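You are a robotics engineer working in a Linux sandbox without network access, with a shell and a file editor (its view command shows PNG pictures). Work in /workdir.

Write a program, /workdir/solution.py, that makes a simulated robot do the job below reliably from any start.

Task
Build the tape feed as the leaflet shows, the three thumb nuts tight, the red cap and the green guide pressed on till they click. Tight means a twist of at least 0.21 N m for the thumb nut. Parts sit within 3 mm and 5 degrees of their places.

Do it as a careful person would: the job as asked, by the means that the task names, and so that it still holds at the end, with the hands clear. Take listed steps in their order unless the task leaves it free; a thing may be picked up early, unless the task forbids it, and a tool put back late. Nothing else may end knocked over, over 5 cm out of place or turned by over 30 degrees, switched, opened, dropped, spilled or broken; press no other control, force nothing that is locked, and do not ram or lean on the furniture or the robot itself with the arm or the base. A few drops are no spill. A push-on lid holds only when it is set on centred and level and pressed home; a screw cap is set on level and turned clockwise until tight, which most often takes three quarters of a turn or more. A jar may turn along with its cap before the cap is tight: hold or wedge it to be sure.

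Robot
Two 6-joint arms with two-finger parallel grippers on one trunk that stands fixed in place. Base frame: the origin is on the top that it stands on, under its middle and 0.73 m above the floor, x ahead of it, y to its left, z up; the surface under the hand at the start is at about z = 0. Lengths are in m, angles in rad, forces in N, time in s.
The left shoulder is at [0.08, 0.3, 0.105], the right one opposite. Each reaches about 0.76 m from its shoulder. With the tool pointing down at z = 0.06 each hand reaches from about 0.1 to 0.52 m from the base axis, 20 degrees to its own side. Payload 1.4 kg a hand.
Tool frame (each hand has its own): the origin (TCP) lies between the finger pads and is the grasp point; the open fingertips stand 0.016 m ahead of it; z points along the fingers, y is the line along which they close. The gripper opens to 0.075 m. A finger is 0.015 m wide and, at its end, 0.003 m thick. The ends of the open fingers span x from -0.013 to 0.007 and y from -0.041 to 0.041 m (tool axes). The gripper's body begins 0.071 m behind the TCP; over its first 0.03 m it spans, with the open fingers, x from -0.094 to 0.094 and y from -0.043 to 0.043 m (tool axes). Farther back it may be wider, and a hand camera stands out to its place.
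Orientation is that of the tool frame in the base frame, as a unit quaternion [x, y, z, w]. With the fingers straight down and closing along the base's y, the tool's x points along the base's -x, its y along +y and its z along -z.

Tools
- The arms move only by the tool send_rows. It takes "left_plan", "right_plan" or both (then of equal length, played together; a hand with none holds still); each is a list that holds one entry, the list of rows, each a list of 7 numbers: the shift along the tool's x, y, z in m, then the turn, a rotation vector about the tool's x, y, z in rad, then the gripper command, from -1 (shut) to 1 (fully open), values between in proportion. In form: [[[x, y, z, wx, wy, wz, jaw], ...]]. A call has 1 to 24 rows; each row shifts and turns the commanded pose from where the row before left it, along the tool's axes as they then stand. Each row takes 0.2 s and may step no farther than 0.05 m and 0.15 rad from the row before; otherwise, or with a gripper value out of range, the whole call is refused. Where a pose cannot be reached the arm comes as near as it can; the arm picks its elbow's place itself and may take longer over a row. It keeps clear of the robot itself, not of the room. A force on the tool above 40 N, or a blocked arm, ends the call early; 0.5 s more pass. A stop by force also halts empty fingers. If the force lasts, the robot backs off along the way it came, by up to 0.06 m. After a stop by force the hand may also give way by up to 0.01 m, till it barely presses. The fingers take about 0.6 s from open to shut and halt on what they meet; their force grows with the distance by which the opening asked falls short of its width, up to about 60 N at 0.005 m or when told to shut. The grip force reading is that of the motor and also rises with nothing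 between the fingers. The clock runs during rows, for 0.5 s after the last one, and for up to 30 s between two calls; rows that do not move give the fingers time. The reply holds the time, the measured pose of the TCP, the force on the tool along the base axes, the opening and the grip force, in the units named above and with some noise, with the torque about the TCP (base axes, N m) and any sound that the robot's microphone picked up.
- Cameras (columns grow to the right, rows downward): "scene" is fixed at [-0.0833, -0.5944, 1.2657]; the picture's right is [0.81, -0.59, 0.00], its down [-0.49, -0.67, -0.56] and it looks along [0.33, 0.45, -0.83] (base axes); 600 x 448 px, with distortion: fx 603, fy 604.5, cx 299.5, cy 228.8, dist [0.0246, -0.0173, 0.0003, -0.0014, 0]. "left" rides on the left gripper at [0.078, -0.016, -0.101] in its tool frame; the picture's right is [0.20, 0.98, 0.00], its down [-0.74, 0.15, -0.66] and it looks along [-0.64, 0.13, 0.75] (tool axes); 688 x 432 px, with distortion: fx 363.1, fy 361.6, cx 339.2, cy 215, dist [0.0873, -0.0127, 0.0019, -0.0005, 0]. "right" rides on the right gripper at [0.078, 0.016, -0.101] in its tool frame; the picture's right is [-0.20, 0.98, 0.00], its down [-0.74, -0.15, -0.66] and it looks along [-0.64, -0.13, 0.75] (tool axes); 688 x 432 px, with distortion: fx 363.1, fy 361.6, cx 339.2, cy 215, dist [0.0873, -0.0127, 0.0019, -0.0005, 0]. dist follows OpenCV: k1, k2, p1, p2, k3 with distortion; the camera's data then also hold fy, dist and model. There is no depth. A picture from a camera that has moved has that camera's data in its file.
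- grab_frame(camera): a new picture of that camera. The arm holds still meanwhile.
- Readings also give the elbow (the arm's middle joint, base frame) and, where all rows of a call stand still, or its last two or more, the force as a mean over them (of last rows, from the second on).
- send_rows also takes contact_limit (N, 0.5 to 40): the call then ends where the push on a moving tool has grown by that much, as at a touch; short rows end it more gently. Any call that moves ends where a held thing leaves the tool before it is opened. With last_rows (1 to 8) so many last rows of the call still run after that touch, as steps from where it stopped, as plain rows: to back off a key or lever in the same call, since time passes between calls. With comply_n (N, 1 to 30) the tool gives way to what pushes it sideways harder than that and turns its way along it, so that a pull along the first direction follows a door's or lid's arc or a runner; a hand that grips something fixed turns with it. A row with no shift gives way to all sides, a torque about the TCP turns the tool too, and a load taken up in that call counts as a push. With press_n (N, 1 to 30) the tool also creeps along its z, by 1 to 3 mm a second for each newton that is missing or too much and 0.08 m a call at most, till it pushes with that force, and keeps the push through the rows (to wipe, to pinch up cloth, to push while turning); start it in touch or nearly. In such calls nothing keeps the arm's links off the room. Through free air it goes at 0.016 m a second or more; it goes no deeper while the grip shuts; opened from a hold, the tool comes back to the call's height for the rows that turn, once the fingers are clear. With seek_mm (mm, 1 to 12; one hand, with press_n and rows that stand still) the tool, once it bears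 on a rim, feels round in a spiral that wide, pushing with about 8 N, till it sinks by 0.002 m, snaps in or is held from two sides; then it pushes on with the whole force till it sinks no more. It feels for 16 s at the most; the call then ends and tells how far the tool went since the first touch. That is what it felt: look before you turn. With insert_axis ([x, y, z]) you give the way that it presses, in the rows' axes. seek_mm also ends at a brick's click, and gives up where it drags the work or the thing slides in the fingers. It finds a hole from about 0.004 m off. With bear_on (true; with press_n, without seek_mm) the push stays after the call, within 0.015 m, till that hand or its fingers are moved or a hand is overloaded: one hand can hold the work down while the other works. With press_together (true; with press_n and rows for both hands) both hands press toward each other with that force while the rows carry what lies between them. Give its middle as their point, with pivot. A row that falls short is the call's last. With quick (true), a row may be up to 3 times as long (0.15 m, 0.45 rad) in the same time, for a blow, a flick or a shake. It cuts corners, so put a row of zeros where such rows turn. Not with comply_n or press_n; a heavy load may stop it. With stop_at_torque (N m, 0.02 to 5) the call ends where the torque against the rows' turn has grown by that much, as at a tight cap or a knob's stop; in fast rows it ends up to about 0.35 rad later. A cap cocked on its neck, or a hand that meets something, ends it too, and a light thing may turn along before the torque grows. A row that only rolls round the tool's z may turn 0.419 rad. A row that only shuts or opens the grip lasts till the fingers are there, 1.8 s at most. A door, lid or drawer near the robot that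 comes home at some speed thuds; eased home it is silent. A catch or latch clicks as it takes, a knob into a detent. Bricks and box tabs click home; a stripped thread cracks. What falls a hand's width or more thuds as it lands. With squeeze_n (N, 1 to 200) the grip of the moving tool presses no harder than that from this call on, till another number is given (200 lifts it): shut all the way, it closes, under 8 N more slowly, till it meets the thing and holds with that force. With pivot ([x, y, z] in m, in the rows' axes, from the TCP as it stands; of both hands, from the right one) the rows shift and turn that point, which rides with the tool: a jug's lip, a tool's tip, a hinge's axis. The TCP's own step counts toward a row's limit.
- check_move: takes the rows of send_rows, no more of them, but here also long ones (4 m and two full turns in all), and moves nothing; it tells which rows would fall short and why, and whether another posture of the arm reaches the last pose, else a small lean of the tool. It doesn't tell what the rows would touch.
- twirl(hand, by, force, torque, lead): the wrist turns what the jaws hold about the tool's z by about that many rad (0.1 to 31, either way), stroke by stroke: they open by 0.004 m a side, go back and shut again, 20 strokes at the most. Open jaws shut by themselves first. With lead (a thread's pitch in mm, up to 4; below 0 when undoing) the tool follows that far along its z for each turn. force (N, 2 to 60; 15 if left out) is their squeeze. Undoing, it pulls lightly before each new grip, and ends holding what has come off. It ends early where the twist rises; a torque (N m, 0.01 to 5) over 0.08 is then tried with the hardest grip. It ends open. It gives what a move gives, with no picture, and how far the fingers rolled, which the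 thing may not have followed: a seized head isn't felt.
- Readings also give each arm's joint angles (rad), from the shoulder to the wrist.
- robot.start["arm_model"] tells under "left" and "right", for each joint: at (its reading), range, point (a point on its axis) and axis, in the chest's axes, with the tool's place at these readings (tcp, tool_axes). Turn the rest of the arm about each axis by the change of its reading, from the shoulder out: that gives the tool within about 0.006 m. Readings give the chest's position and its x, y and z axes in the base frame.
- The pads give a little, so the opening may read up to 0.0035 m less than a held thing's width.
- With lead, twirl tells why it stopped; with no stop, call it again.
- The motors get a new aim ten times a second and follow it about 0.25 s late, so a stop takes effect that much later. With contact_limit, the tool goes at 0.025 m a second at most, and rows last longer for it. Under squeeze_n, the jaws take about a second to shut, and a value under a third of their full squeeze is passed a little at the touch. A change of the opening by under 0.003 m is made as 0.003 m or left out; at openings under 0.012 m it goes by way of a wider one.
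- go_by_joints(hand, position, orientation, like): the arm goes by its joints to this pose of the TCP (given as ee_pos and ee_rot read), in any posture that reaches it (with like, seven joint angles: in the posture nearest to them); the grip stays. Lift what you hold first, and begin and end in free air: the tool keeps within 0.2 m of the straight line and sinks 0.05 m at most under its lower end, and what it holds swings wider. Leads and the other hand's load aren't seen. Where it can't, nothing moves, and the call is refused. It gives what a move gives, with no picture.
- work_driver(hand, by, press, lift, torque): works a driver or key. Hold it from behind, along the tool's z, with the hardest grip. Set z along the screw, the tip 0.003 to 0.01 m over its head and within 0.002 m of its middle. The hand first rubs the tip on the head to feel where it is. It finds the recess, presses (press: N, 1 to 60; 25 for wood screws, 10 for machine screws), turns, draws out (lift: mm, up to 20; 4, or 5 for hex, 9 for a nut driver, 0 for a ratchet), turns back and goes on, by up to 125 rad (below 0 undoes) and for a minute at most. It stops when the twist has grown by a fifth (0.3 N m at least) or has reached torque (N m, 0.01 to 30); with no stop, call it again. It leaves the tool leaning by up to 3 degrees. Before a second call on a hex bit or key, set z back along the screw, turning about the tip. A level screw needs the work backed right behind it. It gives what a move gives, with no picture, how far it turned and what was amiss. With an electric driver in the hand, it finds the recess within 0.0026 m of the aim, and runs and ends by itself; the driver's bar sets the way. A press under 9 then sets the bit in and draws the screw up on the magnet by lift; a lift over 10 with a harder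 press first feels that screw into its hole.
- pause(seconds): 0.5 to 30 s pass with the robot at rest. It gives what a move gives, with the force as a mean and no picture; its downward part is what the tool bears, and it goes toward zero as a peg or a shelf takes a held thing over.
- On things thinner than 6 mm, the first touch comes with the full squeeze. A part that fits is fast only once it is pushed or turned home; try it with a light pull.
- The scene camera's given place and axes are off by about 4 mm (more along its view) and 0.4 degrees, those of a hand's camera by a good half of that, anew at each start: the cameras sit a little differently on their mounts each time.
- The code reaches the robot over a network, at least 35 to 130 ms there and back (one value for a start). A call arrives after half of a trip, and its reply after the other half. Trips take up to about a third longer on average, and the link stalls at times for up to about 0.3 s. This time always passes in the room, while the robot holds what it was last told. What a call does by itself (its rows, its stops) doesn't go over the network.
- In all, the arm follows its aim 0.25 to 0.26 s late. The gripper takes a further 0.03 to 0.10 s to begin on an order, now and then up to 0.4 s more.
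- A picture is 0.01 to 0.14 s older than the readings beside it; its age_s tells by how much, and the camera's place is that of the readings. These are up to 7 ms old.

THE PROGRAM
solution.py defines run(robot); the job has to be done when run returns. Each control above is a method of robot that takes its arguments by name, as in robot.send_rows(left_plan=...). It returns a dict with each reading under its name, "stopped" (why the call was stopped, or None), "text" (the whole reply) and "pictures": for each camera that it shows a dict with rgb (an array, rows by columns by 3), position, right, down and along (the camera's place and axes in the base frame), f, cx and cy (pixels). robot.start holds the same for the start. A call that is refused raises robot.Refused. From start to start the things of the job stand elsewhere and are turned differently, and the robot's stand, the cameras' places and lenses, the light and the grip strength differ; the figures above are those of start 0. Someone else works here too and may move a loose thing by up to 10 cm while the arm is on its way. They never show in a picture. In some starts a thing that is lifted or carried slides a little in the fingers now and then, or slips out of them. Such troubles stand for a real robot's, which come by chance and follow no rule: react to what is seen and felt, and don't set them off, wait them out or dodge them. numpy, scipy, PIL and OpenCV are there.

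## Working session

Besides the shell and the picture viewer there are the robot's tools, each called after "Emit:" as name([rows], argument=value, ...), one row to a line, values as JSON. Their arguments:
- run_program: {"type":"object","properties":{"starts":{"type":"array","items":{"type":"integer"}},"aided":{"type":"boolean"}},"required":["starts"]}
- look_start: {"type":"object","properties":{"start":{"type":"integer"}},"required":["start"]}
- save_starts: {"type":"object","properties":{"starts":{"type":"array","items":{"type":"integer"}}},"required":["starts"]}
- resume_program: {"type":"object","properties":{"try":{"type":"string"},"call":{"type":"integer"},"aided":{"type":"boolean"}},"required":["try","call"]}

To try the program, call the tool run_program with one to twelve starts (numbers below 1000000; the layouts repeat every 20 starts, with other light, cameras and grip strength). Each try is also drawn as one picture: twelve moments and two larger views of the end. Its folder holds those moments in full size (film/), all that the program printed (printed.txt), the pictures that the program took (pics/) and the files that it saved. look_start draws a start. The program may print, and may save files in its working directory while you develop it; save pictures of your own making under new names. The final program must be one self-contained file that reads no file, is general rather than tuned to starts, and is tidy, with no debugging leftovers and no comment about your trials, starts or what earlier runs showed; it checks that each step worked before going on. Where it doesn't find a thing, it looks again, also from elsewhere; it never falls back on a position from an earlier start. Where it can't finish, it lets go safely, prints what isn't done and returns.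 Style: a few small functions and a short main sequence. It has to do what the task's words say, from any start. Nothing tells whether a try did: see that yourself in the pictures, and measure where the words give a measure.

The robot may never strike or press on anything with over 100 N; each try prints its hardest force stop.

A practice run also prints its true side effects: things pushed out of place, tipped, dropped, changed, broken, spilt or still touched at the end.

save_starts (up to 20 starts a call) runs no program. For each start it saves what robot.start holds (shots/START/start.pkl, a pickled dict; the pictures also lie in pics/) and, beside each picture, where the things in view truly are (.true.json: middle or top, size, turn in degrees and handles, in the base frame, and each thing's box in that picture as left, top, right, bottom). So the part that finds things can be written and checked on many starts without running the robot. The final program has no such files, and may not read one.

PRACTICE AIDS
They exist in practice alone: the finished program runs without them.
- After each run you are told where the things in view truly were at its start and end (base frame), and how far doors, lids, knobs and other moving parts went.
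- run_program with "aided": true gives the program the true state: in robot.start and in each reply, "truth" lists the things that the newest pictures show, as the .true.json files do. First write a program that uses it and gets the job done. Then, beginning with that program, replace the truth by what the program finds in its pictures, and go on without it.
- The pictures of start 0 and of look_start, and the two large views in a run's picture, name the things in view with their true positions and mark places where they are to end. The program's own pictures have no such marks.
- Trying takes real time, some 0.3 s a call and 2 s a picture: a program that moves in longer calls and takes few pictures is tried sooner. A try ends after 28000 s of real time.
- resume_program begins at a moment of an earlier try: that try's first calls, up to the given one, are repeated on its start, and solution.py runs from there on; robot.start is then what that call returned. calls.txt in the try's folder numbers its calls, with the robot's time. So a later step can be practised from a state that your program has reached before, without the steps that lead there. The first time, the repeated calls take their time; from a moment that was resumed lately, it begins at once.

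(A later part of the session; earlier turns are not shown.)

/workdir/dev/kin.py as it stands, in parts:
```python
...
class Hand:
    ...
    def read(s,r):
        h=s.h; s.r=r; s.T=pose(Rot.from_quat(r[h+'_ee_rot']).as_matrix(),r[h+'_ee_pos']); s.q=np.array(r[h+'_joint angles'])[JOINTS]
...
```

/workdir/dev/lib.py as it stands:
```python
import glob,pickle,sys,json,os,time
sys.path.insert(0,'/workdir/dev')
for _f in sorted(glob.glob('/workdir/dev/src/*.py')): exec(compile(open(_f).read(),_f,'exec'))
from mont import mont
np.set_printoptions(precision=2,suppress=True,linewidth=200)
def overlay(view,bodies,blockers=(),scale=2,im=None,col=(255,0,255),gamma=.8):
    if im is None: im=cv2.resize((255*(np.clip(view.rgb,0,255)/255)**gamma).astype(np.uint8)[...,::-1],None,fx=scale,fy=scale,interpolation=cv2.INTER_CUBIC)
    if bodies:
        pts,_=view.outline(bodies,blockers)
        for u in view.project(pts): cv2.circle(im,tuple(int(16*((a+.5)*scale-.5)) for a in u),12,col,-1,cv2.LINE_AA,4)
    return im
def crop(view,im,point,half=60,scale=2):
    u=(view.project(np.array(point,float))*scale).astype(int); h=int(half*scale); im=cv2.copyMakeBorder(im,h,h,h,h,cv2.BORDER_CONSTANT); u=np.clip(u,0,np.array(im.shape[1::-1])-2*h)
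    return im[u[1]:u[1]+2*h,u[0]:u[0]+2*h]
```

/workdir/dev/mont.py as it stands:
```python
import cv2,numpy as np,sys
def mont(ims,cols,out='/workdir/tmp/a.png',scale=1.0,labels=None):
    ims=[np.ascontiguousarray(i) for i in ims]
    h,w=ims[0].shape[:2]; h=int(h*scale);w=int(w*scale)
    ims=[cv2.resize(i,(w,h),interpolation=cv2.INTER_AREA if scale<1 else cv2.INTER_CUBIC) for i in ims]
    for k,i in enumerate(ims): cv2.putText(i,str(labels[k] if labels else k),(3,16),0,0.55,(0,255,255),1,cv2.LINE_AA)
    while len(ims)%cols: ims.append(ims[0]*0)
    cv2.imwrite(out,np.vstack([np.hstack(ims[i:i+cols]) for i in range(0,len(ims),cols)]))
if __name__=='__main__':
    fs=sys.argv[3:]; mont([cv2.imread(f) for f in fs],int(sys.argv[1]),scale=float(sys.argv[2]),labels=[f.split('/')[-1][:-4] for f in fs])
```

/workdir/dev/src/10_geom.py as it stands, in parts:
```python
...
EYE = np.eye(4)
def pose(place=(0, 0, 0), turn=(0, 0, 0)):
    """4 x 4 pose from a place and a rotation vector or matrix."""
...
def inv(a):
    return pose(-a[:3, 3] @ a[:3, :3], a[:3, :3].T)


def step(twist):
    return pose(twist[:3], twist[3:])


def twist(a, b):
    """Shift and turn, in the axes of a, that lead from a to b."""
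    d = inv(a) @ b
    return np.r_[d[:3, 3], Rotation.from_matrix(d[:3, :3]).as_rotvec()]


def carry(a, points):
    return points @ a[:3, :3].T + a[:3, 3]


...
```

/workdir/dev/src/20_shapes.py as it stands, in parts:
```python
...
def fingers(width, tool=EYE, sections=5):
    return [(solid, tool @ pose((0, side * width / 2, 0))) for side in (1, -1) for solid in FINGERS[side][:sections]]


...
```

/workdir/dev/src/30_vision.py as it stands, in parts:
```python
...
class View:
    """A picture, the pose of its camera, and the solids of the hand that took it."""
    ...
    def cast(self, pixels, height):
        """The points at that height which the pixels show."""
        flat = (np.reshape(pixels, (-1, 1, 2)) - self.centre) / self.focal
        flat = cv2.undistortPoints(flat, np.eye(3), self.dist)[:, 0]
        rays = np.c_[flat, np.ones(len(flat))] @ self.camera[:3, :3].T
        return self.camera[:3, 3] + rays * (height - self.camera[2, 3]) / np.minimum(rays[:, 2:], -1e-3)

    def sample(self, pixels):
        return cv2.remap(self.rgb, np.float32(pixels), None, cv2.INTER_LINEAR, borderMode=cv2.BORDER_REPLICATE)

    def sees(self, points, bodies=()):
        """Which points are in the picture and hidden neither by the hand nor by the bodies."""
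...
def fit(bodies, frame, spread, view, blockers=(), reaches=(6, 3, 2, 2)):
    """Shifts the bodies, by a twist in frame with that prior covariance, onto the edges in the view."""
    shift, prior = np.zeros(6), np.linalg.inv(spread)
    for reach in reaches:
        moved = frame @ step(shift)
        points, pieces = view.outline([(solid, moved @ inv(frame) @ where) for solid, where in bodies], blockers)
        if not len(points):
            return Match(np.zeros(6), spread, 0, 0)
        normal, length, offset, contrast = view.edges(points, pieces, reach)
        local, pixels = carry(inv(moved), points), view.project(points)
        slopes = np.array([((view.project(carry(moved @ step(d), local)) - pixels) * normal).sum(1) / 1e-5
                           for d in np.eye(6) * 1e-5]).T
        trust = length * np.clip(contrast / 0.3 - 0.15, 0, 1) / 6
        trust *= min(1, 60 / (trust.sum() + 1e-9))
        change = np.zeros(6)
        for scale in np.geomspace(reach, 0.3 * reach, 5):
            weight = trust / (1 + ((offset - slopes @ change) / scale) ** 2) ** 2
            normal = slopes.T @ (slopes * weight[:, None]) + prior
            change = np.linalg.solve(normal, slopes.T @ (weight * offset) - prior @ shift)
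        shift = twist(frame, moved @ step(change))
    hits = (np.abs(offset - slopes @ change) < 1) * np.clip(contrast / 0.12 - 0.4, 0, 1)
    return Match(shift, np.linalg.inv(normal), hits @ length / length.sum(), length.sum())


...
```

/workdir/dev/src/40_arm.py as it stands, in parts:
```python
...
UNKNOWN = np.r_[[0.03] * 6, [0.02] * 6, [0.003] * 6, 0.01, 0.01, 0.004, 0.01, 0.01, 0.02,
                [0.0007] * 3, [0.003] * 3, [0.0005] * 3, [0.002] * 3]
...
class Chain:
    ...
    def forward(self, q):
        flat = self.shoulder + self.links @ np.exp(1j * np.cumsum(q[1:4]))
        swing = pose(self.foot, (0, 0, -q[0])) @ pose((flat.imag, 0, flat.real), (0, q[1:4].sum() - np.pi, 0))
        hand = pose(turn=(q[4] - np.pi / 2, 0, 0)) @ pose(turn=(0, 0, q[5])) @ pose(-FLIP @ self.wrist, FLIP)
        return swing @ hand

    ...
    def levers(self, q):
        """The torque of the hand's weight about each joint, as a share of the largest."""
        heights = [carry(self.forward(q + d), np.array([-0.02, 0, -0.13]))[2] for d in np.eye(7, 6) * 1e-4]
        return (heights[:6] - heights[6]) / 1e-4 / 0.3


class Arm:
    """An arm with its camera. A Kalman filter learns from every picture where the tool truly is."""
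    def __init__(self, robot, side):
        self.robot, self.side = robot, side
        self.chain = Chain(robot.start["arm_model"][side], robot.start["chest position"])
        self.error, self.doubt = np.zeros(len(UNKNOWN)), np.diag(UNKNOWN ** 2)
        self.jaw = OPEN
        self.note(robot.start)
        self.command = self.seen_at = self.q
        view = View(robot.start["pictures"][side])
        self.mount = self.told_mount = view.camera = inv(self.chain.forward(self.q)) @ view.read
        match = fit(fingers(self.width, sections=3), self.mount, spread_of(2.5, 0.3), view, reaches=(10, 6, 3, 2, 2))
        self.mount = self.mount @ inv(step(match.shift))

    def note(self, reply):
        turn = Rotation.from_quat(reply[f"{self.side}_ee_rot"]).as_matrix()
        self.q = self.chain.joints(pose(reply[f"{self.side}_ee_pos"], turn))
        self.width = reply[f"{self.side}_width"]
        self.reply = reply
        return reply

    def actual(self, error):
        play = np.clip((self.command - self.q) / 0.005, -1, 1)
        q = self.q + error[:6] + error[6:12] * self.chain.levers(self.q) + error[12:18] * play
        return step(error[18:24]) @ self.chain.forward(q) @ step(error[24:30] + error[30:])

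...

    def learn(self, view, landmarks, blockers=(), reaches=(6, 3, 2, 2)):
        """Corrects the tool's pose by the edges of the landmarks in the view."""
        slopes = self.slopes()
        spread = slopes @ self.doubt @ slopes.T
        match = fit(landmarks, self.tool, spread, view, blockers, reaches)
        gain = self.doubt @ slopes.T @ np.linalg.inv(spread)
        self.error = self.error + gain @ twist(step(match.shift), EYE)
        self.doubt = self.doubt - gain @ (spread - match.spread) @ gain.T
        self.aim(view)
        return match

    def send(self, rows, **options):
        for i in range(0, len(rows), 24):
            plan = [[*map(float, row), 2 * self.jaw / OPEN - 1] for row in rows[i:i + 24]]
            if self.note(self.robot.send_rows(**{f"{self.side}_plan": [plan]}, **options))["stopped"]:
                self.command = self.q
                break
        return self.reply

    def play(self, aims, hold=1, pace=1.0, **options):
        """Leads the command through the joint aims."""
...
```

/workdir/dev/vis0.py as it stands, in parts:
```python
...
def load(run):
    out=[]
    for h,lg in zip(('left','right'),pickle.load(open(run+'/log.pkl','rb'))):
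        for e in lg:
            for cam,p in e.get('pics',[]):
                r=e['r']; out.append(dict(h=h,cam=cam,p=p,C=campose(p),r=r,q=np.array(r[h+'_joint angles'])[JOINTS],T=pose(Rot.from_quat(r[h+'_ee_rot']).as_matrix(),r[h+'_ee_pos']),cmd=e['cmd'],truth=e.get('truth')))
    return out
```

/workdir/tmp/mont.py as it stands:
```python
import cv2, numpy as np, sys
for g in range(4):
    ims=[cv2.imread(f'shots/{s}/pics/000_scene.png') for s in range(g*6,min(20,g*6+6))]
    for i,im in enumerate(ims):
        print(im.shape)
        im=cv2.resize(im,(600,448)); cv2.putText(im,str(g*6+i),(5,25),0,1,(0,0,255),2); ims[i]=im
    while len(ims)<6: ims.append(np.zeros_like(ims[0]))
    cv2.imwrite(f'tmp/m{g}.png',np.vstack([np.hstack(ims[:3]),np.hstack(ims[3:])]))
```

Emit:
run_program(starts=[20,23,24,25,27,29,31,34,35,36], aided=true)

```text
start 20: the program ran to its end; ended at 43 s after 30 calls; force stops 0; side effects: none; picture: runs/011_start20/film.png
truly, at the start (base frame, m): brake ring middle [0.475, 0.297, 0.014], turned -73.0 degrees; reel platter middle [0.32, 0.415, 0.019], turned -90.0 degrees; small tape reel middle [0.362, 0.579, 0.019], turned -178.0 degrees; reel cover middle [0.465, 0.415, 0.024], turned -90.0 degrees; brass spacer middle [0.446, -0.04, 0.014], turned 127.0 degrees; guide roller middle [0.481, -0.354, 0.014], turned -169.0 degrees; brass spacer middle [0.488, 0.249, 0.014], turned -165.0 degrees; rubber roller middle [0.363, -0.145, 0.022], turned 94.0 degrees; brass spacer middle [0.435, 0.115, 0.014], turned 95.0 degrees; guide roller middle [0.252, -0.081, 0.022], turned -139.0 degrees; pillar sleeve middle [0.224, -0.153, 0.007], turned -90.0 degrees; pillar sleeve middle [0.473, -0.116, 0.034],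 turned -153.0 degrees; roller bridge middle [0.42, -0.17, 0.029], turned -90.0 degrees; thumb nut middle [0.445, 0.055, 0.016], turned 163.0 degrees; thumb nut middle [0.496, 0.103, 0.016], turned 152.0 degrees; thumb nut middle [0.484, 0.515, 0.016], turned -12.0 degrees
truly, at the end (base frame, m): brake ring middle [0.475, 0.297, 0.014], turned -73.0 degrees; reel platter middle [0.32, 0.415, 0.019], turned -90.0 degrees; small tape reel middle [0.362, 0.579, 0.019], turned -178.0 degrees; reel cover middle [0.465, 0.415, 0.024], turned -90.0 degrees; brass spacer middle [0.446, -0.04, 0.014], turned 127.0 degrees; guide roller middle [0.481, -0.354, 0.014], turned -169.0 degrees; brass spacer middle [0.488, 0.249, 0.014], turned -165.0 degrees; rubber roller middle [0.363, -0.145, 0.022], turned 94.0 degrees; brass spacer middle [0.435, 0.115, 0.014], turned 95.0 degrees; guide roller middle [0.252, -0.081, 0.022], turned -139.0 degrees; pillar sleeve middle [0.224, -0.153, 0.007], turned -90.0 degrees; pillar sleeve middle [0.473, -0.116, 0.034], turned -153.0 degrees; roller bridge middle [0.42, -0.17, 0.029], turned -90.0 degrees; thumb nut middle [0.445, 0.055, 0.016], turned 163.0 degrees; thumb nut middle [0.496, 0.103, 0.016], turned 152.0 degrees; thumb nut middle [0.484, 0.515, 0.016], turned -12.0 degrees

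start 23: the program ran to its end; ended at 40 s after 30 calls; force stops 0; side effects: none; picture: runs/011_start23/film.png
truly, at the start (base frame, m): brake ring middle [0.443, 0.318, 0.014], turned 149.0 degrees; reel platter middle [0.211, 0.456, 0.019], turned -69.0 degrees; small tape reel middle [0.19, 0.665, 0.016], turned -177.0 degrees; reel cover middle [0.415, 0.465, 0.024], turned -90.0 degrees; brass spacer middle [0.375, 0.101, 0.014], turned 9.0 degrees; guide roller middle [0.318, -0.19, 0.022], turned -90.0 degrees; brass spacer middle [0.442, 0.215, 0.014], turned -63.0 degrees; rubber roller middle [0.204, -0.096, 0.022], turned -175.0 degrees; brass spacer middle [0.461, 0.069, 0.014], turned -117.0 degrees; guide roller middle [0.285, -0.115, 0.022], turned -90.0 degrees; pillar sleeve middle [0.308, -0.079, 0.028], turned -4.0 degrees; pillar sleeve middle [0.42, -0.08, 0.034], turned -114.0 degrees; roller bridge middle [0.37, -0.12, 0.029], turned -90.0 degrees; thumb nut middle [0.264, -0.019, 0.016], turned -118.0 degrees; thumb nut middle [0.391, 0.052, 0.016], turned -84.0 degrees; thumb nut middle [0.208, 0.567, 0.016], turned -135.0 degrees
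truly, at the end (base frame, m): brake ring middle [0.443, 0.318, 0.014], turned 149.0 degrees; reel platter middle [0.211, 0.456, 0.019], turned -69.0 degrees; small tape reel middle [0.19, 0.665, 0.016], turned -177.0 degrees; reel cover middle [0.415, 0.465, 0.024], turned -90.0 degrees; brass spacer middle [0.375, 0.101, 0.014], turned 9.0 degrees; guide roller middle [0.318, -0.19, 0.022], turned -90.0 degrees; brass spacer middle [0.442, 0.215, 0.014], turned -63.0 degrees; rubber roller middle [0.204, -0.096, 0.022], turned -175.0 degrees; brass spacer middle [0.461, 0.069, 0.014], turned -117.0 degrees; guide roller middle [0.285, -0.115, 0.022], turned -90.0 degrees; pillar sleeve middle [0.308, -0.079, 0.028], turned -4.0 degrees; pillar sleeve middle [0.42, -0.08, 0.034], turned -114.0 degrees; roller bridge middle [0.37, -0.12, 0.029], turned -90.0 degrees; thumb nut middle [0.264, -0.019, 0.016], turned -118.0 degrees; thumb nut middle [0.391, 0.052, 0.016], turned -84.0 degrees; oil cap middle [0.487, -0.083, 0.008], turned -87.0 degrees

start 24: the program ran to its end; ended at 41 s after 30 calls; force stops 0; side effects: none; picture: runs/011_start24/film.png
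truly, at the start (base frame, m): brake ring middle [0.494, 0.272, 0.014], turned 44.0 degrees; reel platter middle [0.32, 0.415, 0.019], turned -90.0 degrees; small tape reel middle [0.417, 0.605, 0.019], turned 51.0 degrees; reel cover middle [0.491, 0.446, 0.024], turned 60.0 degrees; brass spacer middle [0.509, 0.139, 0.014], turned -20.0 degrees; guide roller middle [0.336, -0.315, 0.022], turned -13.0 degrees; brass spacer middle [0.433, 0.322, 0.014], turned 136.0 degrees; rubber roller middle [0.233, -0.059, 0.017], turned 137.0 degrees; brass spacer middle [0.434, 0.101, 0.014], turned 28.0 degrees; guide roller middle [0.273, -0.166, 0.022], turned 18.0 degrees; pillar sleeve middle [0.334, -0.086, 0.028], turned -62.0 degrees; pillar sleeve middle [0.495, -0.17, 0.034], turned -90.0 degrees; roller bridge middle [0.42, -0.17, 0.029], turned -90.0 degrees; thumb nut middle [0.504, 0.034, 0.016], turned -30.0 degrees; thumb nut middle [0.468, 0.185, 0.016], turned -136.0 degrees; thumb nut middle [0.265, 0.602, 0.016], turned -156.0 degrees
truly, at the end (base frame, m): brake ring middle [0.494, 0.272, 0.014], turned 44.0 degrees; reel platter middle [0.32, 0.415, 0.019], turned -90.0 degrees; small tape reel middle [0.417, 0.605, 0.019], turned 51.0 degrees; reel cover middle [0.491, 0.446, 0.024], turned 60.0 degrees; brass spacer middle [0.509, 0.139, 0.014], turned -20.0 degrees; guide roller middle [0.336, -0.315, 0.022], turned -13.0 degrees; brass spacer middle [0.433, 0.322, 0.014], turned 136.0 degrees; rubber roller middle [0.233, -0.059, 0.017], turned 137.0 degrees; brass spacer middle [0.434, 0.101, 0.014], turned 28.0 degrees; guide roller middle [0.273, -0.166, 0.022], turned 18.0 degrees; pillar sleeve middle [0.334, -0.086, 0.028], turned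 -62.0 degrees; pillar sleeve middle [0.495, -0.17, 0.034], turned -90.0 degrees; roller bridge middle [0.42, -0.17, 0.029], turned -90.0 degrees; thumb nut middle [0.504, 0.034, 0.016], turned -30.0 degrees; thumb nut middle [0.468, 0.185, 0.016], turned -136.0 degrees; thumb nut middle [0.265, 0.602, 0.016], turned -156.0 degrees

start 25: the program ran to its end; ended at 40 s after 30 calls; force stops 0; side effects: none; picture: runs/011_start25/film.png
truly, at the start (base frame, m): brake ring middle [0.434, 0.206, 0.014], turned -164.0 degrees; reel platter middle [0.27, 0.365, 0.019], turned -90.0 degrees; small tape reel middle [0.386, 0.526, 0.019], turned 172.0 degrees; reel cover middle [0.415, 0.365, 0.024], turned -90.0 degrees; brass spacer middle [0.384, 0.157, 0.014], turned -55.0 degrees; guide roller middle [0.173, -0.294, 0.014], turned 86.0 degrees; brass spacer middle [0.441, 0.117, 0.014], turned -5.0 degrees; rubber roller middle [0.22, -0.163, 0.022], turned 128.0 degrees; brass spacer middle [0.403, 0.286, 0.014], turned -156.0 degrees; guide roller middle [0.211, -0.106, 0.022], turned -96.0 degrees; pillar sleeve middle [0.303, -0.181, 0.028], turned -91.0 degrees; pillar sleeve middle [0.44, -0.137, 0.034], turned -20.0 degrees; roller bridge middle [0.37, -0.22, 0.029], turned -90.0 degrees; thumb nut middle [0.389, -0.093, 0.016], turned -57.0 degrees; thumb nut middle [0.19, 0.488, 0.009], turned 164.0 degrees; oil cap middle [0.449, -0.373, 0.017], turned 115.0 degrees
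truly, at the end (base frame, m): brake ring middle [0.434, 0.206, 0.014], turned -164.0 degrees; reel platter middle [0.27, 0.365, 0.019], turned -90.0 degrees; small tape reel middle [0.386, 0.526, 0.019], turned 172.0 degrees; reel cover middle [0.415, 0.365, 0.024], turned -90.0 degrees; brass spacer middle [0.384, 0.157, 0.014], turned -55.0 degrees; guide roller middle [0.173, -0.294, 0.014], turned 86.0 degrees; brass spacer middle [0.441, 0.117, 0.014], turned -5.0 degrees; rubber roller middle [0.22, -0.163, 0.022], turned 128.0 degrees; brass spacer middle [0.403, 0.286, 0.014], turned -156.0 degrees; guide roller middle [0.211, -0.106, 0.022], turned -96.0 degrees; pillar sleeve middle [0.303, -0.181, 0.028], turned -91.0 degrees; pillar sleeve middle [0.44, -0.137, 0.034], turned -20.0 degrees; roller bridge middle [0.37, -0.22, 0.029], turned -90.0 degrees; thumb nut middle [0.445, -0.01, 0.016], turned 29.0 degrees; thumb nut middle [0.389, -0.093, 0.016], turned -57.0 degrees; thumb nut middle [0.19, 0.488, 0.009], turned 164.0 degrees

start 27: the program ran to its end; ended at 42 s after 30 calls; force stops 0; side effects: none; picture: runs/011_start27/film.png
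truly, at the start (base frame, m): brake ring middle [0.504, 0.275, 0.014], turned 178.0 degrees; reel platter middle [0.334, 0.401, 0.019], turned 89.0 degrees; reel cover middle [0.465, 0.415, 0.024], turned -90.0 degrees; brass spacer middle [0.498, 0.054, 0.014], turned -131.0 degrees; guide roller middle [0.304, -0.227, 0.022], turned -11.0 degrees; brass spacer middle [0.434, 0.207, 0.014], turned 0.0 degrees; rubber roller middle [0.262, -0.162, 0.022], turned -180.0 degrees; brass spacer middle [0.446, 0.173, 0.014], turned -162.0 degrees; guide roller middle [0.256, -0.097, 0.022], turned 52.0 degrees; pillar sleeve middle [0.235, 0.054, 0.019], turned 157.0 degrees; roller bridge middle [0.42, -0.17, 0.029], turned -90.0 degrees; thumb nut middle [0.441, -0.011, 0.016], turned 79.0 degrees; thumb nut middle [0.508, 0.131, 0.016], turned 176.0 degrees; thumb nut middle [0.336, 0.526, 0.016], turned 117.0 degrees; oil cap middle [0.205, -0.315, 0.008], turned 99.0 degrees; tape guide middle [0.494, -0.305, 0.018], turned 163.0 degrees
truly, at the end (base frame, m): brake ring middle [0.504, 0.275, 0.014], turned 178.0 degrees; reel platter middle [0.334, 0.401, 0.019], turned 89.0 degrees; small tape reel middle [0.32, 0.625, 0.017], turned -10.0 degrees; reel cover middle [0.465, 0.415, 0.024], turned -90.0 degrees; brass spacer middle [0.498, 0.054, 0.014], turned -131.0 degrees; brass spacer middle [0.434, 0.207, 0.014], turned 0.0 degrees; rubber roller middle [0.262, -0.162, 0.022], turned -180.0 degrees; brass spacer middle [0.446, 0.173, 0.014], turned -162.0 degrees; guide roller middle [0.256, -0.097, 0.022], turned 52.0 degrees; pillar sleeve middle [0.235, 0.054, 0.019], turned 157.0 degrees; pillar sleeve middle [0.322, -0.179, 0.028], turned 36.0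 degrees; roller bridge middle [0.42, -0.17, 0.029], turned -90.0 degrees; thumb nut middle [0.441, -0.011, 0.016], turned 79.0 degrees; thumb nut middle [0.508, 0.131, 0.016], turned 176.0 degrees; thumb nut middle [0.336, 0.526, 0.016], turned 117.0 degrees; oil cap middle [0.205, -0.315, 0.008], turned 99.0 degrees

start 29: the program ran to its end; ended at 41 s after 30 calls; force stops 0; side effects: none; picture: runs/011_start29/film.png
truly, at the start (base frame, m): brake ring middle [0.415, 0.225, 0.014], turned -90.0 degrees; reel platter middle [0.27, 0.365, 0.019], turned -90.0 degrees; small tape reel middle [0.401, 0.501, 0.019], turned -98.0 degrees; reel cover middle [0.415, 0.365, 0.024], turned -90.0 degrees; brass spacer middle [0.433, 0.069, 0.014], turned 26.0 degrees; guide roller middle [0.171, -0.332, 0.014], turned 81.0 degrees; brass spacer middle [0.384, 0.075, 0.014], turned -127.0 degrees; rubber roller middle [0.285, -0.145, 0.022], turned -90.0 degrees; brass spacer middle [0.425, 0.02, 0.014], turned -146.0 degrees; guide roller middle [0.285, -0.215, 0.022], turned -90.0 degrees; pillar sleeve middle [0.456, -0.13, 0.034], turned -174.0 degrees; pillar sleeve middle [0.235, -0.143, 0.028], turned -114.0 degrees; roller bridge middle [0.37, -0.22, 0.029], turned -90.0 degrees; thumb nut middle [0.43, -0.026, 0.016], turned -177.0 degrees; thumb nut middle [0.399, -0.113, 0.016], turned 99.0 degrees; thumb nut middle [0.189, 0.538, 0.009], turned 146.0 degrees
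truly, at the end (base frame, m): brake ring middle [0.415, 0.225, 0.014], turned -90.0 degrees; reel platter middle [0.27, 0.365, 0.019], turned -90.0 degrees; small tape reel middle [0.401, 0.501, 0.019], turned -98.0 degrees; reel cover middle [0.415, 0.365, 0.024], turned -90.0 degrees; brass spacer middle [0.433, 0.069, 0.014], turned 26.0 degrees; guide roller middle [0.171, -0.332, 0.014], turned 81.0 degrees; brass spacer middle [0.384, 0.075, 0.014], turned -127.0 degrees; rubber roller middle [0.285, -0.145, 0.022], turned -90.0 degrees; brass spacer middle [0.425, 0.02, 0.014], turned -146.0 degrees; guide roller middle [0.285, -0.215, 0.022], turned -90.0 degrees; pillar sleeve middle [0.456, -0.13, 0.034], turned -174.0 degrees; pillar sleeve middle [0.235, -0.143, 0.028], turned -114.0 degrees; roller bridge middle [0.37, -0.22, 0.029], turned -90.0 degrees; thumb nut middle [0.43, -0.026, 0.016], turned -177.0 degrees; thumb nut middle [0.399, -0.113, 0.016], turned 99.0 degrees; oil cap middle [0.508, -0.207, 0.009], turned -60.0 degrees

start 31: the program ran to its end; ended at 42 s after 30 calls; force stops 0; side effects: none; picture: runs/011_start31/film.png
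truly, at the start (base frame, m): brake ring middle [0.432, 0.258, 0.014], turned -89.0 degrees; reel platter middle [0.248, 0.405, 0.018], turned 77.0 degrees; small tape reel middle [0.409, 0.598, 0.019], turned -139.0 degrees; reel cover middle [0.465, 0.415, 0.024], turned -90.0 degrees; brass spacer middle [0.434, 0.098, 0.014], turned 73.0 degrees; guide roller middle [0.405, -0.309, 0.022], turned 5.0 degrees; brass spacer middle [0.504, 0.201, 0.014], turned 68.0 degrees; rubber roller middle [0.348, -0.077, 0.022], turned -37.0 degrees; guide roller middle [0.279, -0.081, 0.022], turned 145.0 degrees; pillar sleeve middle [0.485, -0.091, 0.034], turned -136.0 degrees; pillar sleeve middle [0.28, -0.186, 0.028], turned 50.0 degrees; roller bridge middle [0.42, -0.17, 0.029], turned -90.0 degrees; thumb nut middle [0.445, 0.031, 0.016], turned -172.0 degrees; thumb nut middle [0.497, 0.006, 0.016], turned -13.0 degrees; thumb nut middle [0.293, 0.565, 0.016], turned -130.0 degrees; oil cap middle [0.284, -0.278, 0.017], turned -83.0 degrees
truly, at the end (base frame, m): brake ring middle [0.432, 0.258, 0.014], turned -89.0 degrees; reel platter middle [0.248, 0.405, 0.018], turned 77.0 degrees; small tape reel middle [0.409, 0.598, 0.019], turned -139.0 degrees; reel cover middle [0.465, 0.415, 0.024], turned -90.0 degrees; brass spacer middle [0.434, 0.098, 0.014], turned 73.0 degrees; guide roller middle [0.405, -0.309, 0.022], turned 5.0 degrees; brass spacer middle [0.504, 0.201, 0.014], turned 68.0 degrees; rubber roller middle [0.348, -0.077, 0.022], turned -37.0 degrees; brass spacer middle [0.401, -0.057, 0.014], turned 141.0 degrees; guide roller middle [0.279, -0.081, 0.022], turned 145.0 degrees; pillar sleeve middle [0.485, -0.091, 0.034], turned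 -136.0 degrees; pillar sleeve middle [0.28, -0.186, 0.028], turned 50.0 degrees; roller bridge middle [0.42, -0.17, 0.029], turned -90.0 degrees; thumb nut middle [0.445, 0.031, 0.016], turned -172.0 degrees; thumb nut middle [0.497, 0.006, 0.016], turned -13.0 degrees; thumb nut middle [0.293, 0.565, 0.016], turned -130.0 degrees

start 34: the program ran to its end; ended at 41 s after 30 calls; force stops 0; side effects: none; picture: runs/011_start34/film.png
truly, at the start (base frame, m): brake ring middle [0.387, 0.242, 0.014], turned 112.0 degrees; reel platter middle [0.27, 0.465, 0.019], turned -90.0 degrees; reel cover middle [0.415, 0.465, 0.024], turned -90.0 degrees; brass spacer middle [0.376, 0.126, 0.014], turned -122.0 degrees; guide roller middle [0.357, -0.268, 0.022], turned 102.0 degrees; brass spacer middle [0.461, 0.148, 0.014], turned -118.0 degrees; rubber roller middle [0.285, -0.045, 0.022], turned -90.0 degrees; brass spacer middle [0.389, 0.178, 0.014], turned -179.0 degrees; guide roller middle [0.268, -0.125, 0.022], turned -162.0 degrees; pillar sleeve middle [0.242, -0.002, 0.028], turned 133.0 degrees; pillar sleeve middle [0.236, -0.072, 0.028], turned 143.0 degrees; roller bridge middle [0.37, -0.12, 0.029], turned -90.0 degrees; thumb nut middle [0.45, 0.069, 0.016], turned 139.0 degrees; thumb nut middle [0.446, -0.016, 0.016], turned 2.0 degrees; thumb nut middle [0.235, 0.642, 0.016], turned 109.0 degrees; oil cap middle [0.411, -0.31, 0.009], turned 36.0 degrees
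truly, at the end (base frame, m): brake ring middle [0.387, 0.242, 0.014], turned 112.0 degrees; reel platter middle [0.27, 0.465, 0.019], turned -90.0 degrees; small tape reel middle [0.338, 0.631, 0.019], turned -171.0 degrees; reel cover middle [0.415, 0.465, 0.024], turned -90.0 degrees; brass spacer middle [0.376, 0.126, 0.014], turned -122.0 degrees; brass spacer middle [0.461, 0.148, 0.014], turned -118.0 degrees; rubber roller middle [0.285, -0.045, 0.022], turned -90.0 degrees; brass spacer middle [0.389, 0.178, 0.014], turned -179.0 degrees; guide roller middle [0.268, -0.125, 0.022], turned -162.0 degrees; pillar sleeve middle [0.242, -0.002, 0.028], turned 133.0 degrees; pillar sleeve middle [0.236, -0.072, 0.028], turned 143.0 degrees; roller bridge middle [0.37, -0.12, 0.029], turned -90.0 degrees; thumb nut middle [0.45, 0.069, 0.016], turned 139.0 degrees; thumb nut middle [0.446, -0.016, 0.016], turned 2.0 degrees; oil cap middle [0.411, -0.31, 0.009], turned 36.0 degrees; tape guide middle [0.298, -0.291, 0.012], turned -130.0 degrees

start 35: the program ran to its end; ended at 41 s after 30 calls; force stops 0; side effects: none; picture: runs/011_start35/film.png
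truly, at the start (base frame, m): brake ring middle [0.465, 0.275, 0.014], turned -90.0 degrees; reel platter middle [0.253, 0.44, 0.019], turned 114.0 degrees; small tape reel middle [0.453, 0.555, 0.019], turned -176.0 degrees; reel cover middle [0.465, 0.415, 0.024], turned -90.0 degrees; brass spacer middle [0.444, 0.147, 0.014], turned -85.0 degrees; guide roller middle [0.458, -0.309, 0.022], turned -121.0 degrees; brass spacer middle [0.49, 0.143, 0.014], turned 86.0 degrees; rubber roller middle [0.26, -0.121, 0.022], turned -134.0 degrees; brass spacer middle [0.466, 0.228, 0.014], turned -70.0 degrees; guide roller middle [0.335, -0.165, 0.022], turned -90.0 degrees; pillar sleeve middle [0.353, -0.103, 0.028], turned -162.0 degrees; pillar sleeve middle [0.219, -0.169, 0.007], turned -84.0 degrees; roller bridge middle [0.42, -0.17, 0.029], turned -90.0 degrees; thumb nut middle [0.445, 0.052, 0.016], turned 103.0 degrees; thumb nut middle [0.507, 0.182, 0.016], turned -11.0 degrees; oil cap middle [0.376, -0.3, 0.017], turned -37.0 degrees
truly, at the end (base frame, m): brake ring middle [0.465, 0.275, 0.014], turned -90.0 degrees; reel platter middle [0.253, 0.44, 0.019], turned 114.0 degrees; small tape reel middle [0.453, 0.555, 0.019], turned -176.0 degrees; reel cover middle [0.465, 0.415, 0.024], turned -90.0 degrees; brass spacer middle [0.444, 0.147, 0.014], turned -85.0 degrees; brass spacer middle [0.49, 0.143, 0.014], turned 86.0 degrees; rubber roller middle [0.26, -0.121, 0.022], turned -134.0 degrees; brass spacer middle [0.466, 0.228, 0.014], turned -70.0 degrees; guide roller middle [0.335, -0.165, 0.022], turned -90.0 degrees; pillar sleeve middle [0.353, -0.103, 0.028], turned -162.0 degrees; pillar sleeve middle [0.219, -0.169, 0.007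], turned -84.0 degrees; roller bridge middle [0.42, -0.17, 0.029], turned -90.0 degrees; thumb nut middle [0.445, 0.052, 0.016], turned 103.0 degrees; thumb nut middle [0.507, 0.182, 0.016], turned -11.0 degrees; thumb nut middle [0.372, 0.645, 0.007], turned -60.0 degrees; oil cap middle [0.376, -0.3, 0.017], turned -37.0 degrees

start 36: the program ran to its end; ended at 41 s after 30 calls; force stops 0; side effects: none; picture: runs/011_start36/film.png
truly, at the start (base frame, m): brake ring middle [0.458, 0.056, 0.014], turned 162.0 degrees; reel platter middle [0.29, 0.321, 0.019], turned -178.0 degrees; small tape reel middle [0.428, 0.45, 0.019], turned 83.0 degrees; reel cover middle [0.465, 0.315, 0.024], turned -90.0 degrees; guide roller middle [0.273, -0.451, 0.014], turned -176.0 degrees; brass spacer middle [0.478, -0.031, 0.014], turned -51.0 degrees; rubber roller middle [0.237, -0.154, 0.018], turned 174.0 degrees; brass spacer middle [0.455, 0.239, 0.014], turned -64.0 degrees; guide roller middle [0.287, -0.216, 0.022], turned -159.0 degrees; pillar sleeve middle [0.464, -0.248, 0.034], turned 168.0 degrees; pillar sleeve middle [0.251, -0.276, 0.028], turned -173.0 degrees; roller bridge middle [0.42, -0.27, 0.029], turned -90.0 degrees; thumb nut middle [0.412, -0.166, 0.016], turned -103.0 degrees; thumb nut middle [0.472, -0.109, 0.016], turned 69.0 degrees; thumb nut middle [0.33, 0.463, 0.016], turned 66.0 degrees; oil cap middle [0.511, -0.184, 0.023], turned -45.0 degrees
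truly, at the end (base frame, m): brake ring middle [0.458, 0.056, 0.014], turned 162.0 degrees; reel platter middle [0.29, 0.321, 0.019], turned -178.0 degrees; small tape reel middle [0.428, 0.45, 0.019], turned 83.0 degrees; reel cover middle [0.465, 0.315, 0.024], turned -90.0 degrees; brass spacer middle [0.507, 0.202, 0.014], turned -35.0 degrees; guide roller middle [0.273, -0.451, 0.014], turned -176.0 degrees; brass spacer middle [0.478, -0.031, 0.014], turned -51.0 degrees; rubber roller middle [0.237, -0.154, 0.018], turned 174.0 degrees; brass spacer middle [0.455, 0.239, 0.014], turned -64.0 degrees; guide roller middle [0.287, -0.216, 0.022], turned -159.0 degrees; pillar sleeve middle [0.464, -0.248, 0.034], turned 168.0 degrees; pillar sleeve middle [0.251, -0.276, 0.028], turned -173.0 degrees; roller bridge middle [0.42, -0.27, 0.029], turned -90.0 degrees; thumb nut middle [0.412, -0.166, 0.016], turned -103.0 degrees; thumb nut middle [0.472, -0.109, 0.016], turned 69.0 degrees; oil cap middle [0.511, -0.184, 0.023], turned -45.0 degrees
```

```bash
cd /workdir; python3 - <<'E'
p='/workdir/dev/src/40_arm.py'; s=open(p).read()
a=s.index('    def actual('); b=s.index('    def send(')
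s=s[:a]+'''    def posture(self):
        """The joint readings, and to which side the motors take up their play."""
        return self.q, np.clip((self.command - self.q) / 0.005, -1, 1)

    def actual(self, q, play, error):
        q = q + error[:6] + error[6:12] * self.chain.levers(q) + error[12:18] * play
        return step(error[18:24]) @ self.chain.forward(q) @ step(error[24:30] + error[30:])

    @property
    def tool(self):
        return self.actual(*self.posture(), self.error)

    def joints(self, tool):
        """The joint readings at which the tool truly has that pose."""
        error = self.error
        q = self.chain.joints(inv(step(error[18:24])) @ tool @ inv(step(error[24:30] + error[30:]))) - error[:6]
        return q - error[6:12] * self.chain.levers(q)

    def snap(self):
        view = View(self.robot.grab_frame(camera=self.side)["pictures"][self.side])
        self.q = self.chain.joints(view.read @ inv(self.told_mount))
        view.posture, view.width = self.posture(), self.width
        return self.aim(view)

    def aim(self, view):
        view.tool = self.actual(*view.posture, self.error)
        view.camera, view.hand = view.tool @ self.mount, fingers(view.width, view.tool)
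        return view

    def learn(self, view, landmarks, blockers=()):
        """Corrects the tool's pose by the edges of the landmarks in the view."""
        fade = np.ones(len(UNKNOWN))
        fade[30:] = np.exp(-norm(view.posture[0] - self.seen_at) / 0.4)
        self.error, self.seen_at = self.error * fade, view.posture[0]
        self.doubt = self.doubt * np.outer(fade, fade) + np.diag((1 - fade ** 2) * UNKNOWN ** 2)
        tool = self.aim(view).tool
        slopes = np.array([twist(tool, self.actual(*view.posture, self.error + d))
                           for d in np.eye(len(UNKNOWN)) * 1e-5]).T / 1e-5
        spread = slopes @ self.doubt @ slopes.T
        reach = np.clip(500 * np.sqrt(np.trace(spread[3:, 3:])), 5, 20)
        match = fit(landmarks, tool, spread, view, blockers, reach)
        gain = self.doubt @ slopes.T @ np.linalg.inv(spread)
        self.error = self.error + gain @ twist(step(match.shift), EYE)
        self.doubt = self.doubt - gain @ (spread - match.spread) @ gain.T
        self.aim(view)
        return match

'''+s[b:]
s=s.replace("view, reaches=(10, 6, 3, 2, 2))","view, reach=12)")
open(p,'w').write(s)
p='/workdir/dev/src/30_vision.py'; s=open(p).read()
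s=s.replace("blockers=(), reaches=(6, 3, 2, 2)):","blockers=(), reach=6):")
s=s.replace("    for reach in reaches:\n","    for reach in (*np.geomspace(reach, 2, 3 + (reach > 10)).round(), 2):\n")
open(p,'w').write(s)
E
cat >> dev/lib.py <<'E'
def picture(run,n,cam,meta):
    f=sorted(glob.glob(f'{run}/pics/*_{cam}.png'))
    for x in f:
        j=json.load(open(x[:-3]+'json'))
        if np.allclose(j['position'],meta['position'],atol=1e-9) and np.allclose(j['right'],meta['right'],atol=1e-9) and abs(j.get('age_s',0)-meta.get('age_s',0))<1e-9:
            return dict(meta,rgb=cv2.imread(x)[...,::-1].copy())
    raise KeyError((n,cam))
class EndOfLog(Exception): pass
class Replay:
    class Refused(Exception): pass
    def __init__(s,run):
        s.run=run; s.start,s.log=pickle.load(open(run+'/rec.pkl','rb')); s.n=0
    def __getattr__(s,name):
        def call(**kw):
            if s.n>=len(s.log): raise EndOfLog()
            nm,k0,r=s.log[s.n]; s.n+=1
            if nm!=name: raise EndOfLog(f'diverged at {s.n}: {name} vs {nm}')
            if isinstance(r,str): raise s.Refused(r)
            if name=='grab_frame': r=dict(r,pictures={c:picture(s.run,s.n,c,m) for c,m in r['pictures'].items()})
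            return r
        return call
    def truth(s):
        out=[]
        for r in [s.start]+[l[2] for l in s.log if not isinstance(l[2],str)]:
            for t in r.get('truth') or []:
                if not any(o['name']==t['name'] and norm(np.subtract(o['centre'],t['centre']))<.005 for o in out): out.append(t)
        return out
def logged_views(run):
    """arms, [(arm, view)] from a recorded run, without running the program."""
    rb=Replay(run); arms={h:Arm(rb,h) for h in('left','right')}; out=[]
    while rb.n<len(rb.log):
        name,kw,r=rb.log[rb.n]
        if name=='grab_frame': a=arms[kw['camera']]; v=a.snap(); v.n=rb.n; out.append((a,v)); continue
        rb.n+=1
        if isinstance(r,str): continue
        for h,a in arms.items():
            a.note(r)
            if name=='go_by_joints' and kw['hand']==h: a.command=a.chain.joints(pose(kw['position'],Rotation.from_quat(kw['orientation']).as_matrix()))
            elif name=='send_rows' and h+'_plan' in kw:
                T=a.chain.forward(a.command)
                for row in kw[h+'_plan'][0]: T=T@step(np.array(row[:6]))
                a.command=a.chain.joints(T)
                if np.abs(a.command-a.q).max()>.04: a.command=a.q
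    return rb,arms,out
SURVEYS=['/workdir/runs/010_start21']+sorted(glob.glob('/workdir/runs/011_*'))
E
cat > dev/t3.py <<'E'
from lib import *
for run in SURVEYS:
    rb,arms,V=logged_views(run); T=rb.truth(); b=[t for t in T if t['name']=='roller bridge'][0]['centre']; F=pose((b[0]-.085,b[1]+.315,0))
    for h,a in arms.items():
        S={k:[] for k in('fing','wood','table','plate')}
        for aa,v in V:
            if aa is not a: continue
            px=np.mgrid[8:680:8,8:340:8].reshape(2,-1).T.astype(float); X=v.cast(px,.012); ok=v.sees(X); L=carry(inv(F),X); c=v.sample(px[None])[0]
            L[:,2]=0
            db=np.maximum(abs(L[:,0]-.053)-.1375,abs(L[:,1])-.47); dp=np.maximum(abs(L[:,0])-.065,abs(L[:,1])-.17)
            S['wood'].append(c[ok&(db<-.02)&(dp>.02)]); S['plate'].append(c[ok&(dp<-.02)]); S['table'].append(c[ok&(db>.03)&(L[:,0]<0)&(abs(L[:,1])<.45)]); S['fing'].append(c[~ok&(px[:,1]>230)])
        out=''
        for k,x in S.items():
            x=np.log(np.vstack(x)+1); out+=' %s %3d %s'%(k,np.exp(np.median(x[:,1])),np.median(x[:,[0,2]]-x[:,1:2],0))
        w=[int(np.median(x[:,1])) for x in S['wood'] if len(x)>50]
        print(run[-2:],len(T),h[0],out,w,twist(a.told_mount,a.mount)[:3]*1000)
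E
cd dev; python3 t3.py
```

```text
21 16 l  fing  51 [-0.01 -0.01] wood 126 [ 0.13 -0.3 ] table  97 [-0.24 -0.2 ] plate  79 [-0.06  0.01] [165, 138, 129, 112, 115, 113] [ 1.89 -0.6   0.89]
21 16 r  fing  62 [ 0.02 -0.04] wood 135 [ 0.15 -0.33] table 101 [-0.21 -0.23] plate  85 [-0.04 -0.01] [142, 134, 139, 135, 123, 144] [-1.61 -2.11 -1.22]
20 16 l  fing  69 [ 0.01 -0.02] wood 167 [ 0.15 -0.3 ] table 129 [-0.21 -0.2 ] plate 104 [-0.04  0.01] [180, 176, 145, 154, 156, 173] [-0.39 -0.52 -2.89]
20 16 r  fing  62 [ 0.03 -0.03] wood 141 [ 0.16 -0.32] table 103 [-0.2  -0.22] plate  84 [-0.03 -0.  ] [174, 149, 139, 139, 132] [-0.11 -0.16  4.52]
23 16 l  fing  57 [0.02 0.02] wood 130 [ 0.15 -0.27] table  93 [-0.21 -0.17] plate  79 [-0.04  0.05] [133, 129, 124, 127, 124, 125] [-0.37  0.71  0.08]
23 16 r  fing  60 [0.   0.06] wood 130 [ 0.14 -0.23] table  97 [-0.23 -0.14] plate  78 [-0.06  0.08] [131, 121, 130, 133] [-2.31  1.67  1.64]
24 16 l  fing  54 [ 0. -0.] wood 134 [ 0.14 -0.3 ] table 100 [-0.23 -0.19] plate  84 [-0.05  0.02] [147, 141, 113, 131, 132, 129] [1.59 0.85 1.82]
24 16 r  fing  58 [ 0.03 -0.01] wood 126 [ 0.17 -0.31] table  90 [-0.2  -0.21] plate  78 [-0.02  0.01] [129, 129, 119, 128, 127] [2.21 0.12 1.22]
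25 17 l  fing  54 [0.   0.01] wood 129 [ 0.14 -0.28] table 101 [-0.22 -0.18] plate  77 [-0.05  0.03] [143, 118, 134, 129, 124, 123] [ 0.89 -0.17  0.51]
25 17 r  fing  55 [-0.04  0.01] wood 126 [ 0.11 -0.29] table  92 [-0.26 -0.19] plate  77 [-0.09  0.03] [140, 122, 123, 128, 125, 125] [-2.88  0.7  -2.49]
27 18 l  fing  73 [ 0.04 -0.01] wood 160 [ 0.17 -0.29] table 124 [-0.19 -0.2 ] plate 103 [-0.02  0.01] [162, 160, 151, 150, 159, 166] [ 0.46 -2.66 -0.38]
27 18 r  fing  64 [ 0.03 -0.01] wood 146 [ 0.16 -0.29] table 109 [-0.2 -0.2] plate  82 [-0.03  0.02] [167, 162, 151, 137, 134] [ 0.75 -1.93 -2.29]
29 16 l  fing  55 [ 0.04 -0.08] wood 138 [ 0.17 -0.36] table 109 [-0.19 -0.27] plate  84 [-0.02 -0.06] [152, 151, 153, 134, 116, 122] [0.78 2.08 4.59]
29 16 r  fing  69 [ 0.03 -0.07] wood 153 [ 0.17 -0.36] table 115 [-0.2  -0.26] plate  92 [-0.03 -0.05] [90, 155, 161, 153, 145, 149] [-0.41 -0.58  4.13]
31 17 l  fing  46 [ 0.03 -0.01] wood 116 [ 0.17 -0.31] table  90 [-0.2  -0.21] plate  73 [-0.03  0.01] [151, 113, 113, 106, 107, 114] [-1.88 -1.24 -2.11]
31 17 r  fing  62 [0.   0.01] wood 129 [ 0.15 -0.29] table  99 [-0.23 -0.19] plate  83 [-0.05  0.03] [136, 129, 124, 128, 137] [ 0.68 -2.34  2.25]
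34 17 l  fing  71 [-0.01 -0.03] wood 153 [ 0.13 -0.32] table 111 [-0.23 -0.22] plate 105 [-0.06 -0.01] [156, 150, 143, 152, 170, 152] [-2.08  1.8  -1.14]
34 17 r  fing  51 [ 0.03 -0.06] wood 125 [ 0.17 -0.35] table  92 [-0.2  -0.25] plate  69 [-0.03 -0.04] [150, 127, 122, 111] [ 0.49 -4.72 -3.45]
35 18 l  fing  52 [ 0.07 -0.06] wood 119 [ 0.2  -0.34] table  97 [-0.16 -0.24] plate  78 [ 0.01 -0.02] [135, 125, 106, 116, 112, 116] [-1.46  2.05  4.01]
35 18 r  fing  68 [ 0.12 -0.09] wood 151 [ 0.25 -0.37] table 113 [-0.11 -0.27] plate  91 [ 0.06 -0.06] [160, 153, 143, 162, 144] [ 0.79 -0.33  0.56]
36 18 l  fing  78 [-0.01 -0.  ] wood 153 [ 0.13 -0.29] table 120 [-0.24 -0.19] plate  94 [-0.06  0.02] [152, 176, 136, 166, 153, 147] [-1.85  1.72  1.93]
36 18 r  fing  72 [-0.03 -0.  ] wood 153 [ 0.12 -0.29] table 117 [-0.24 -0.19] plate  90 [-0.08  0.02] [175, 150, 151, 157, 156, 139] [-4.17  0.23 -0.44]
```

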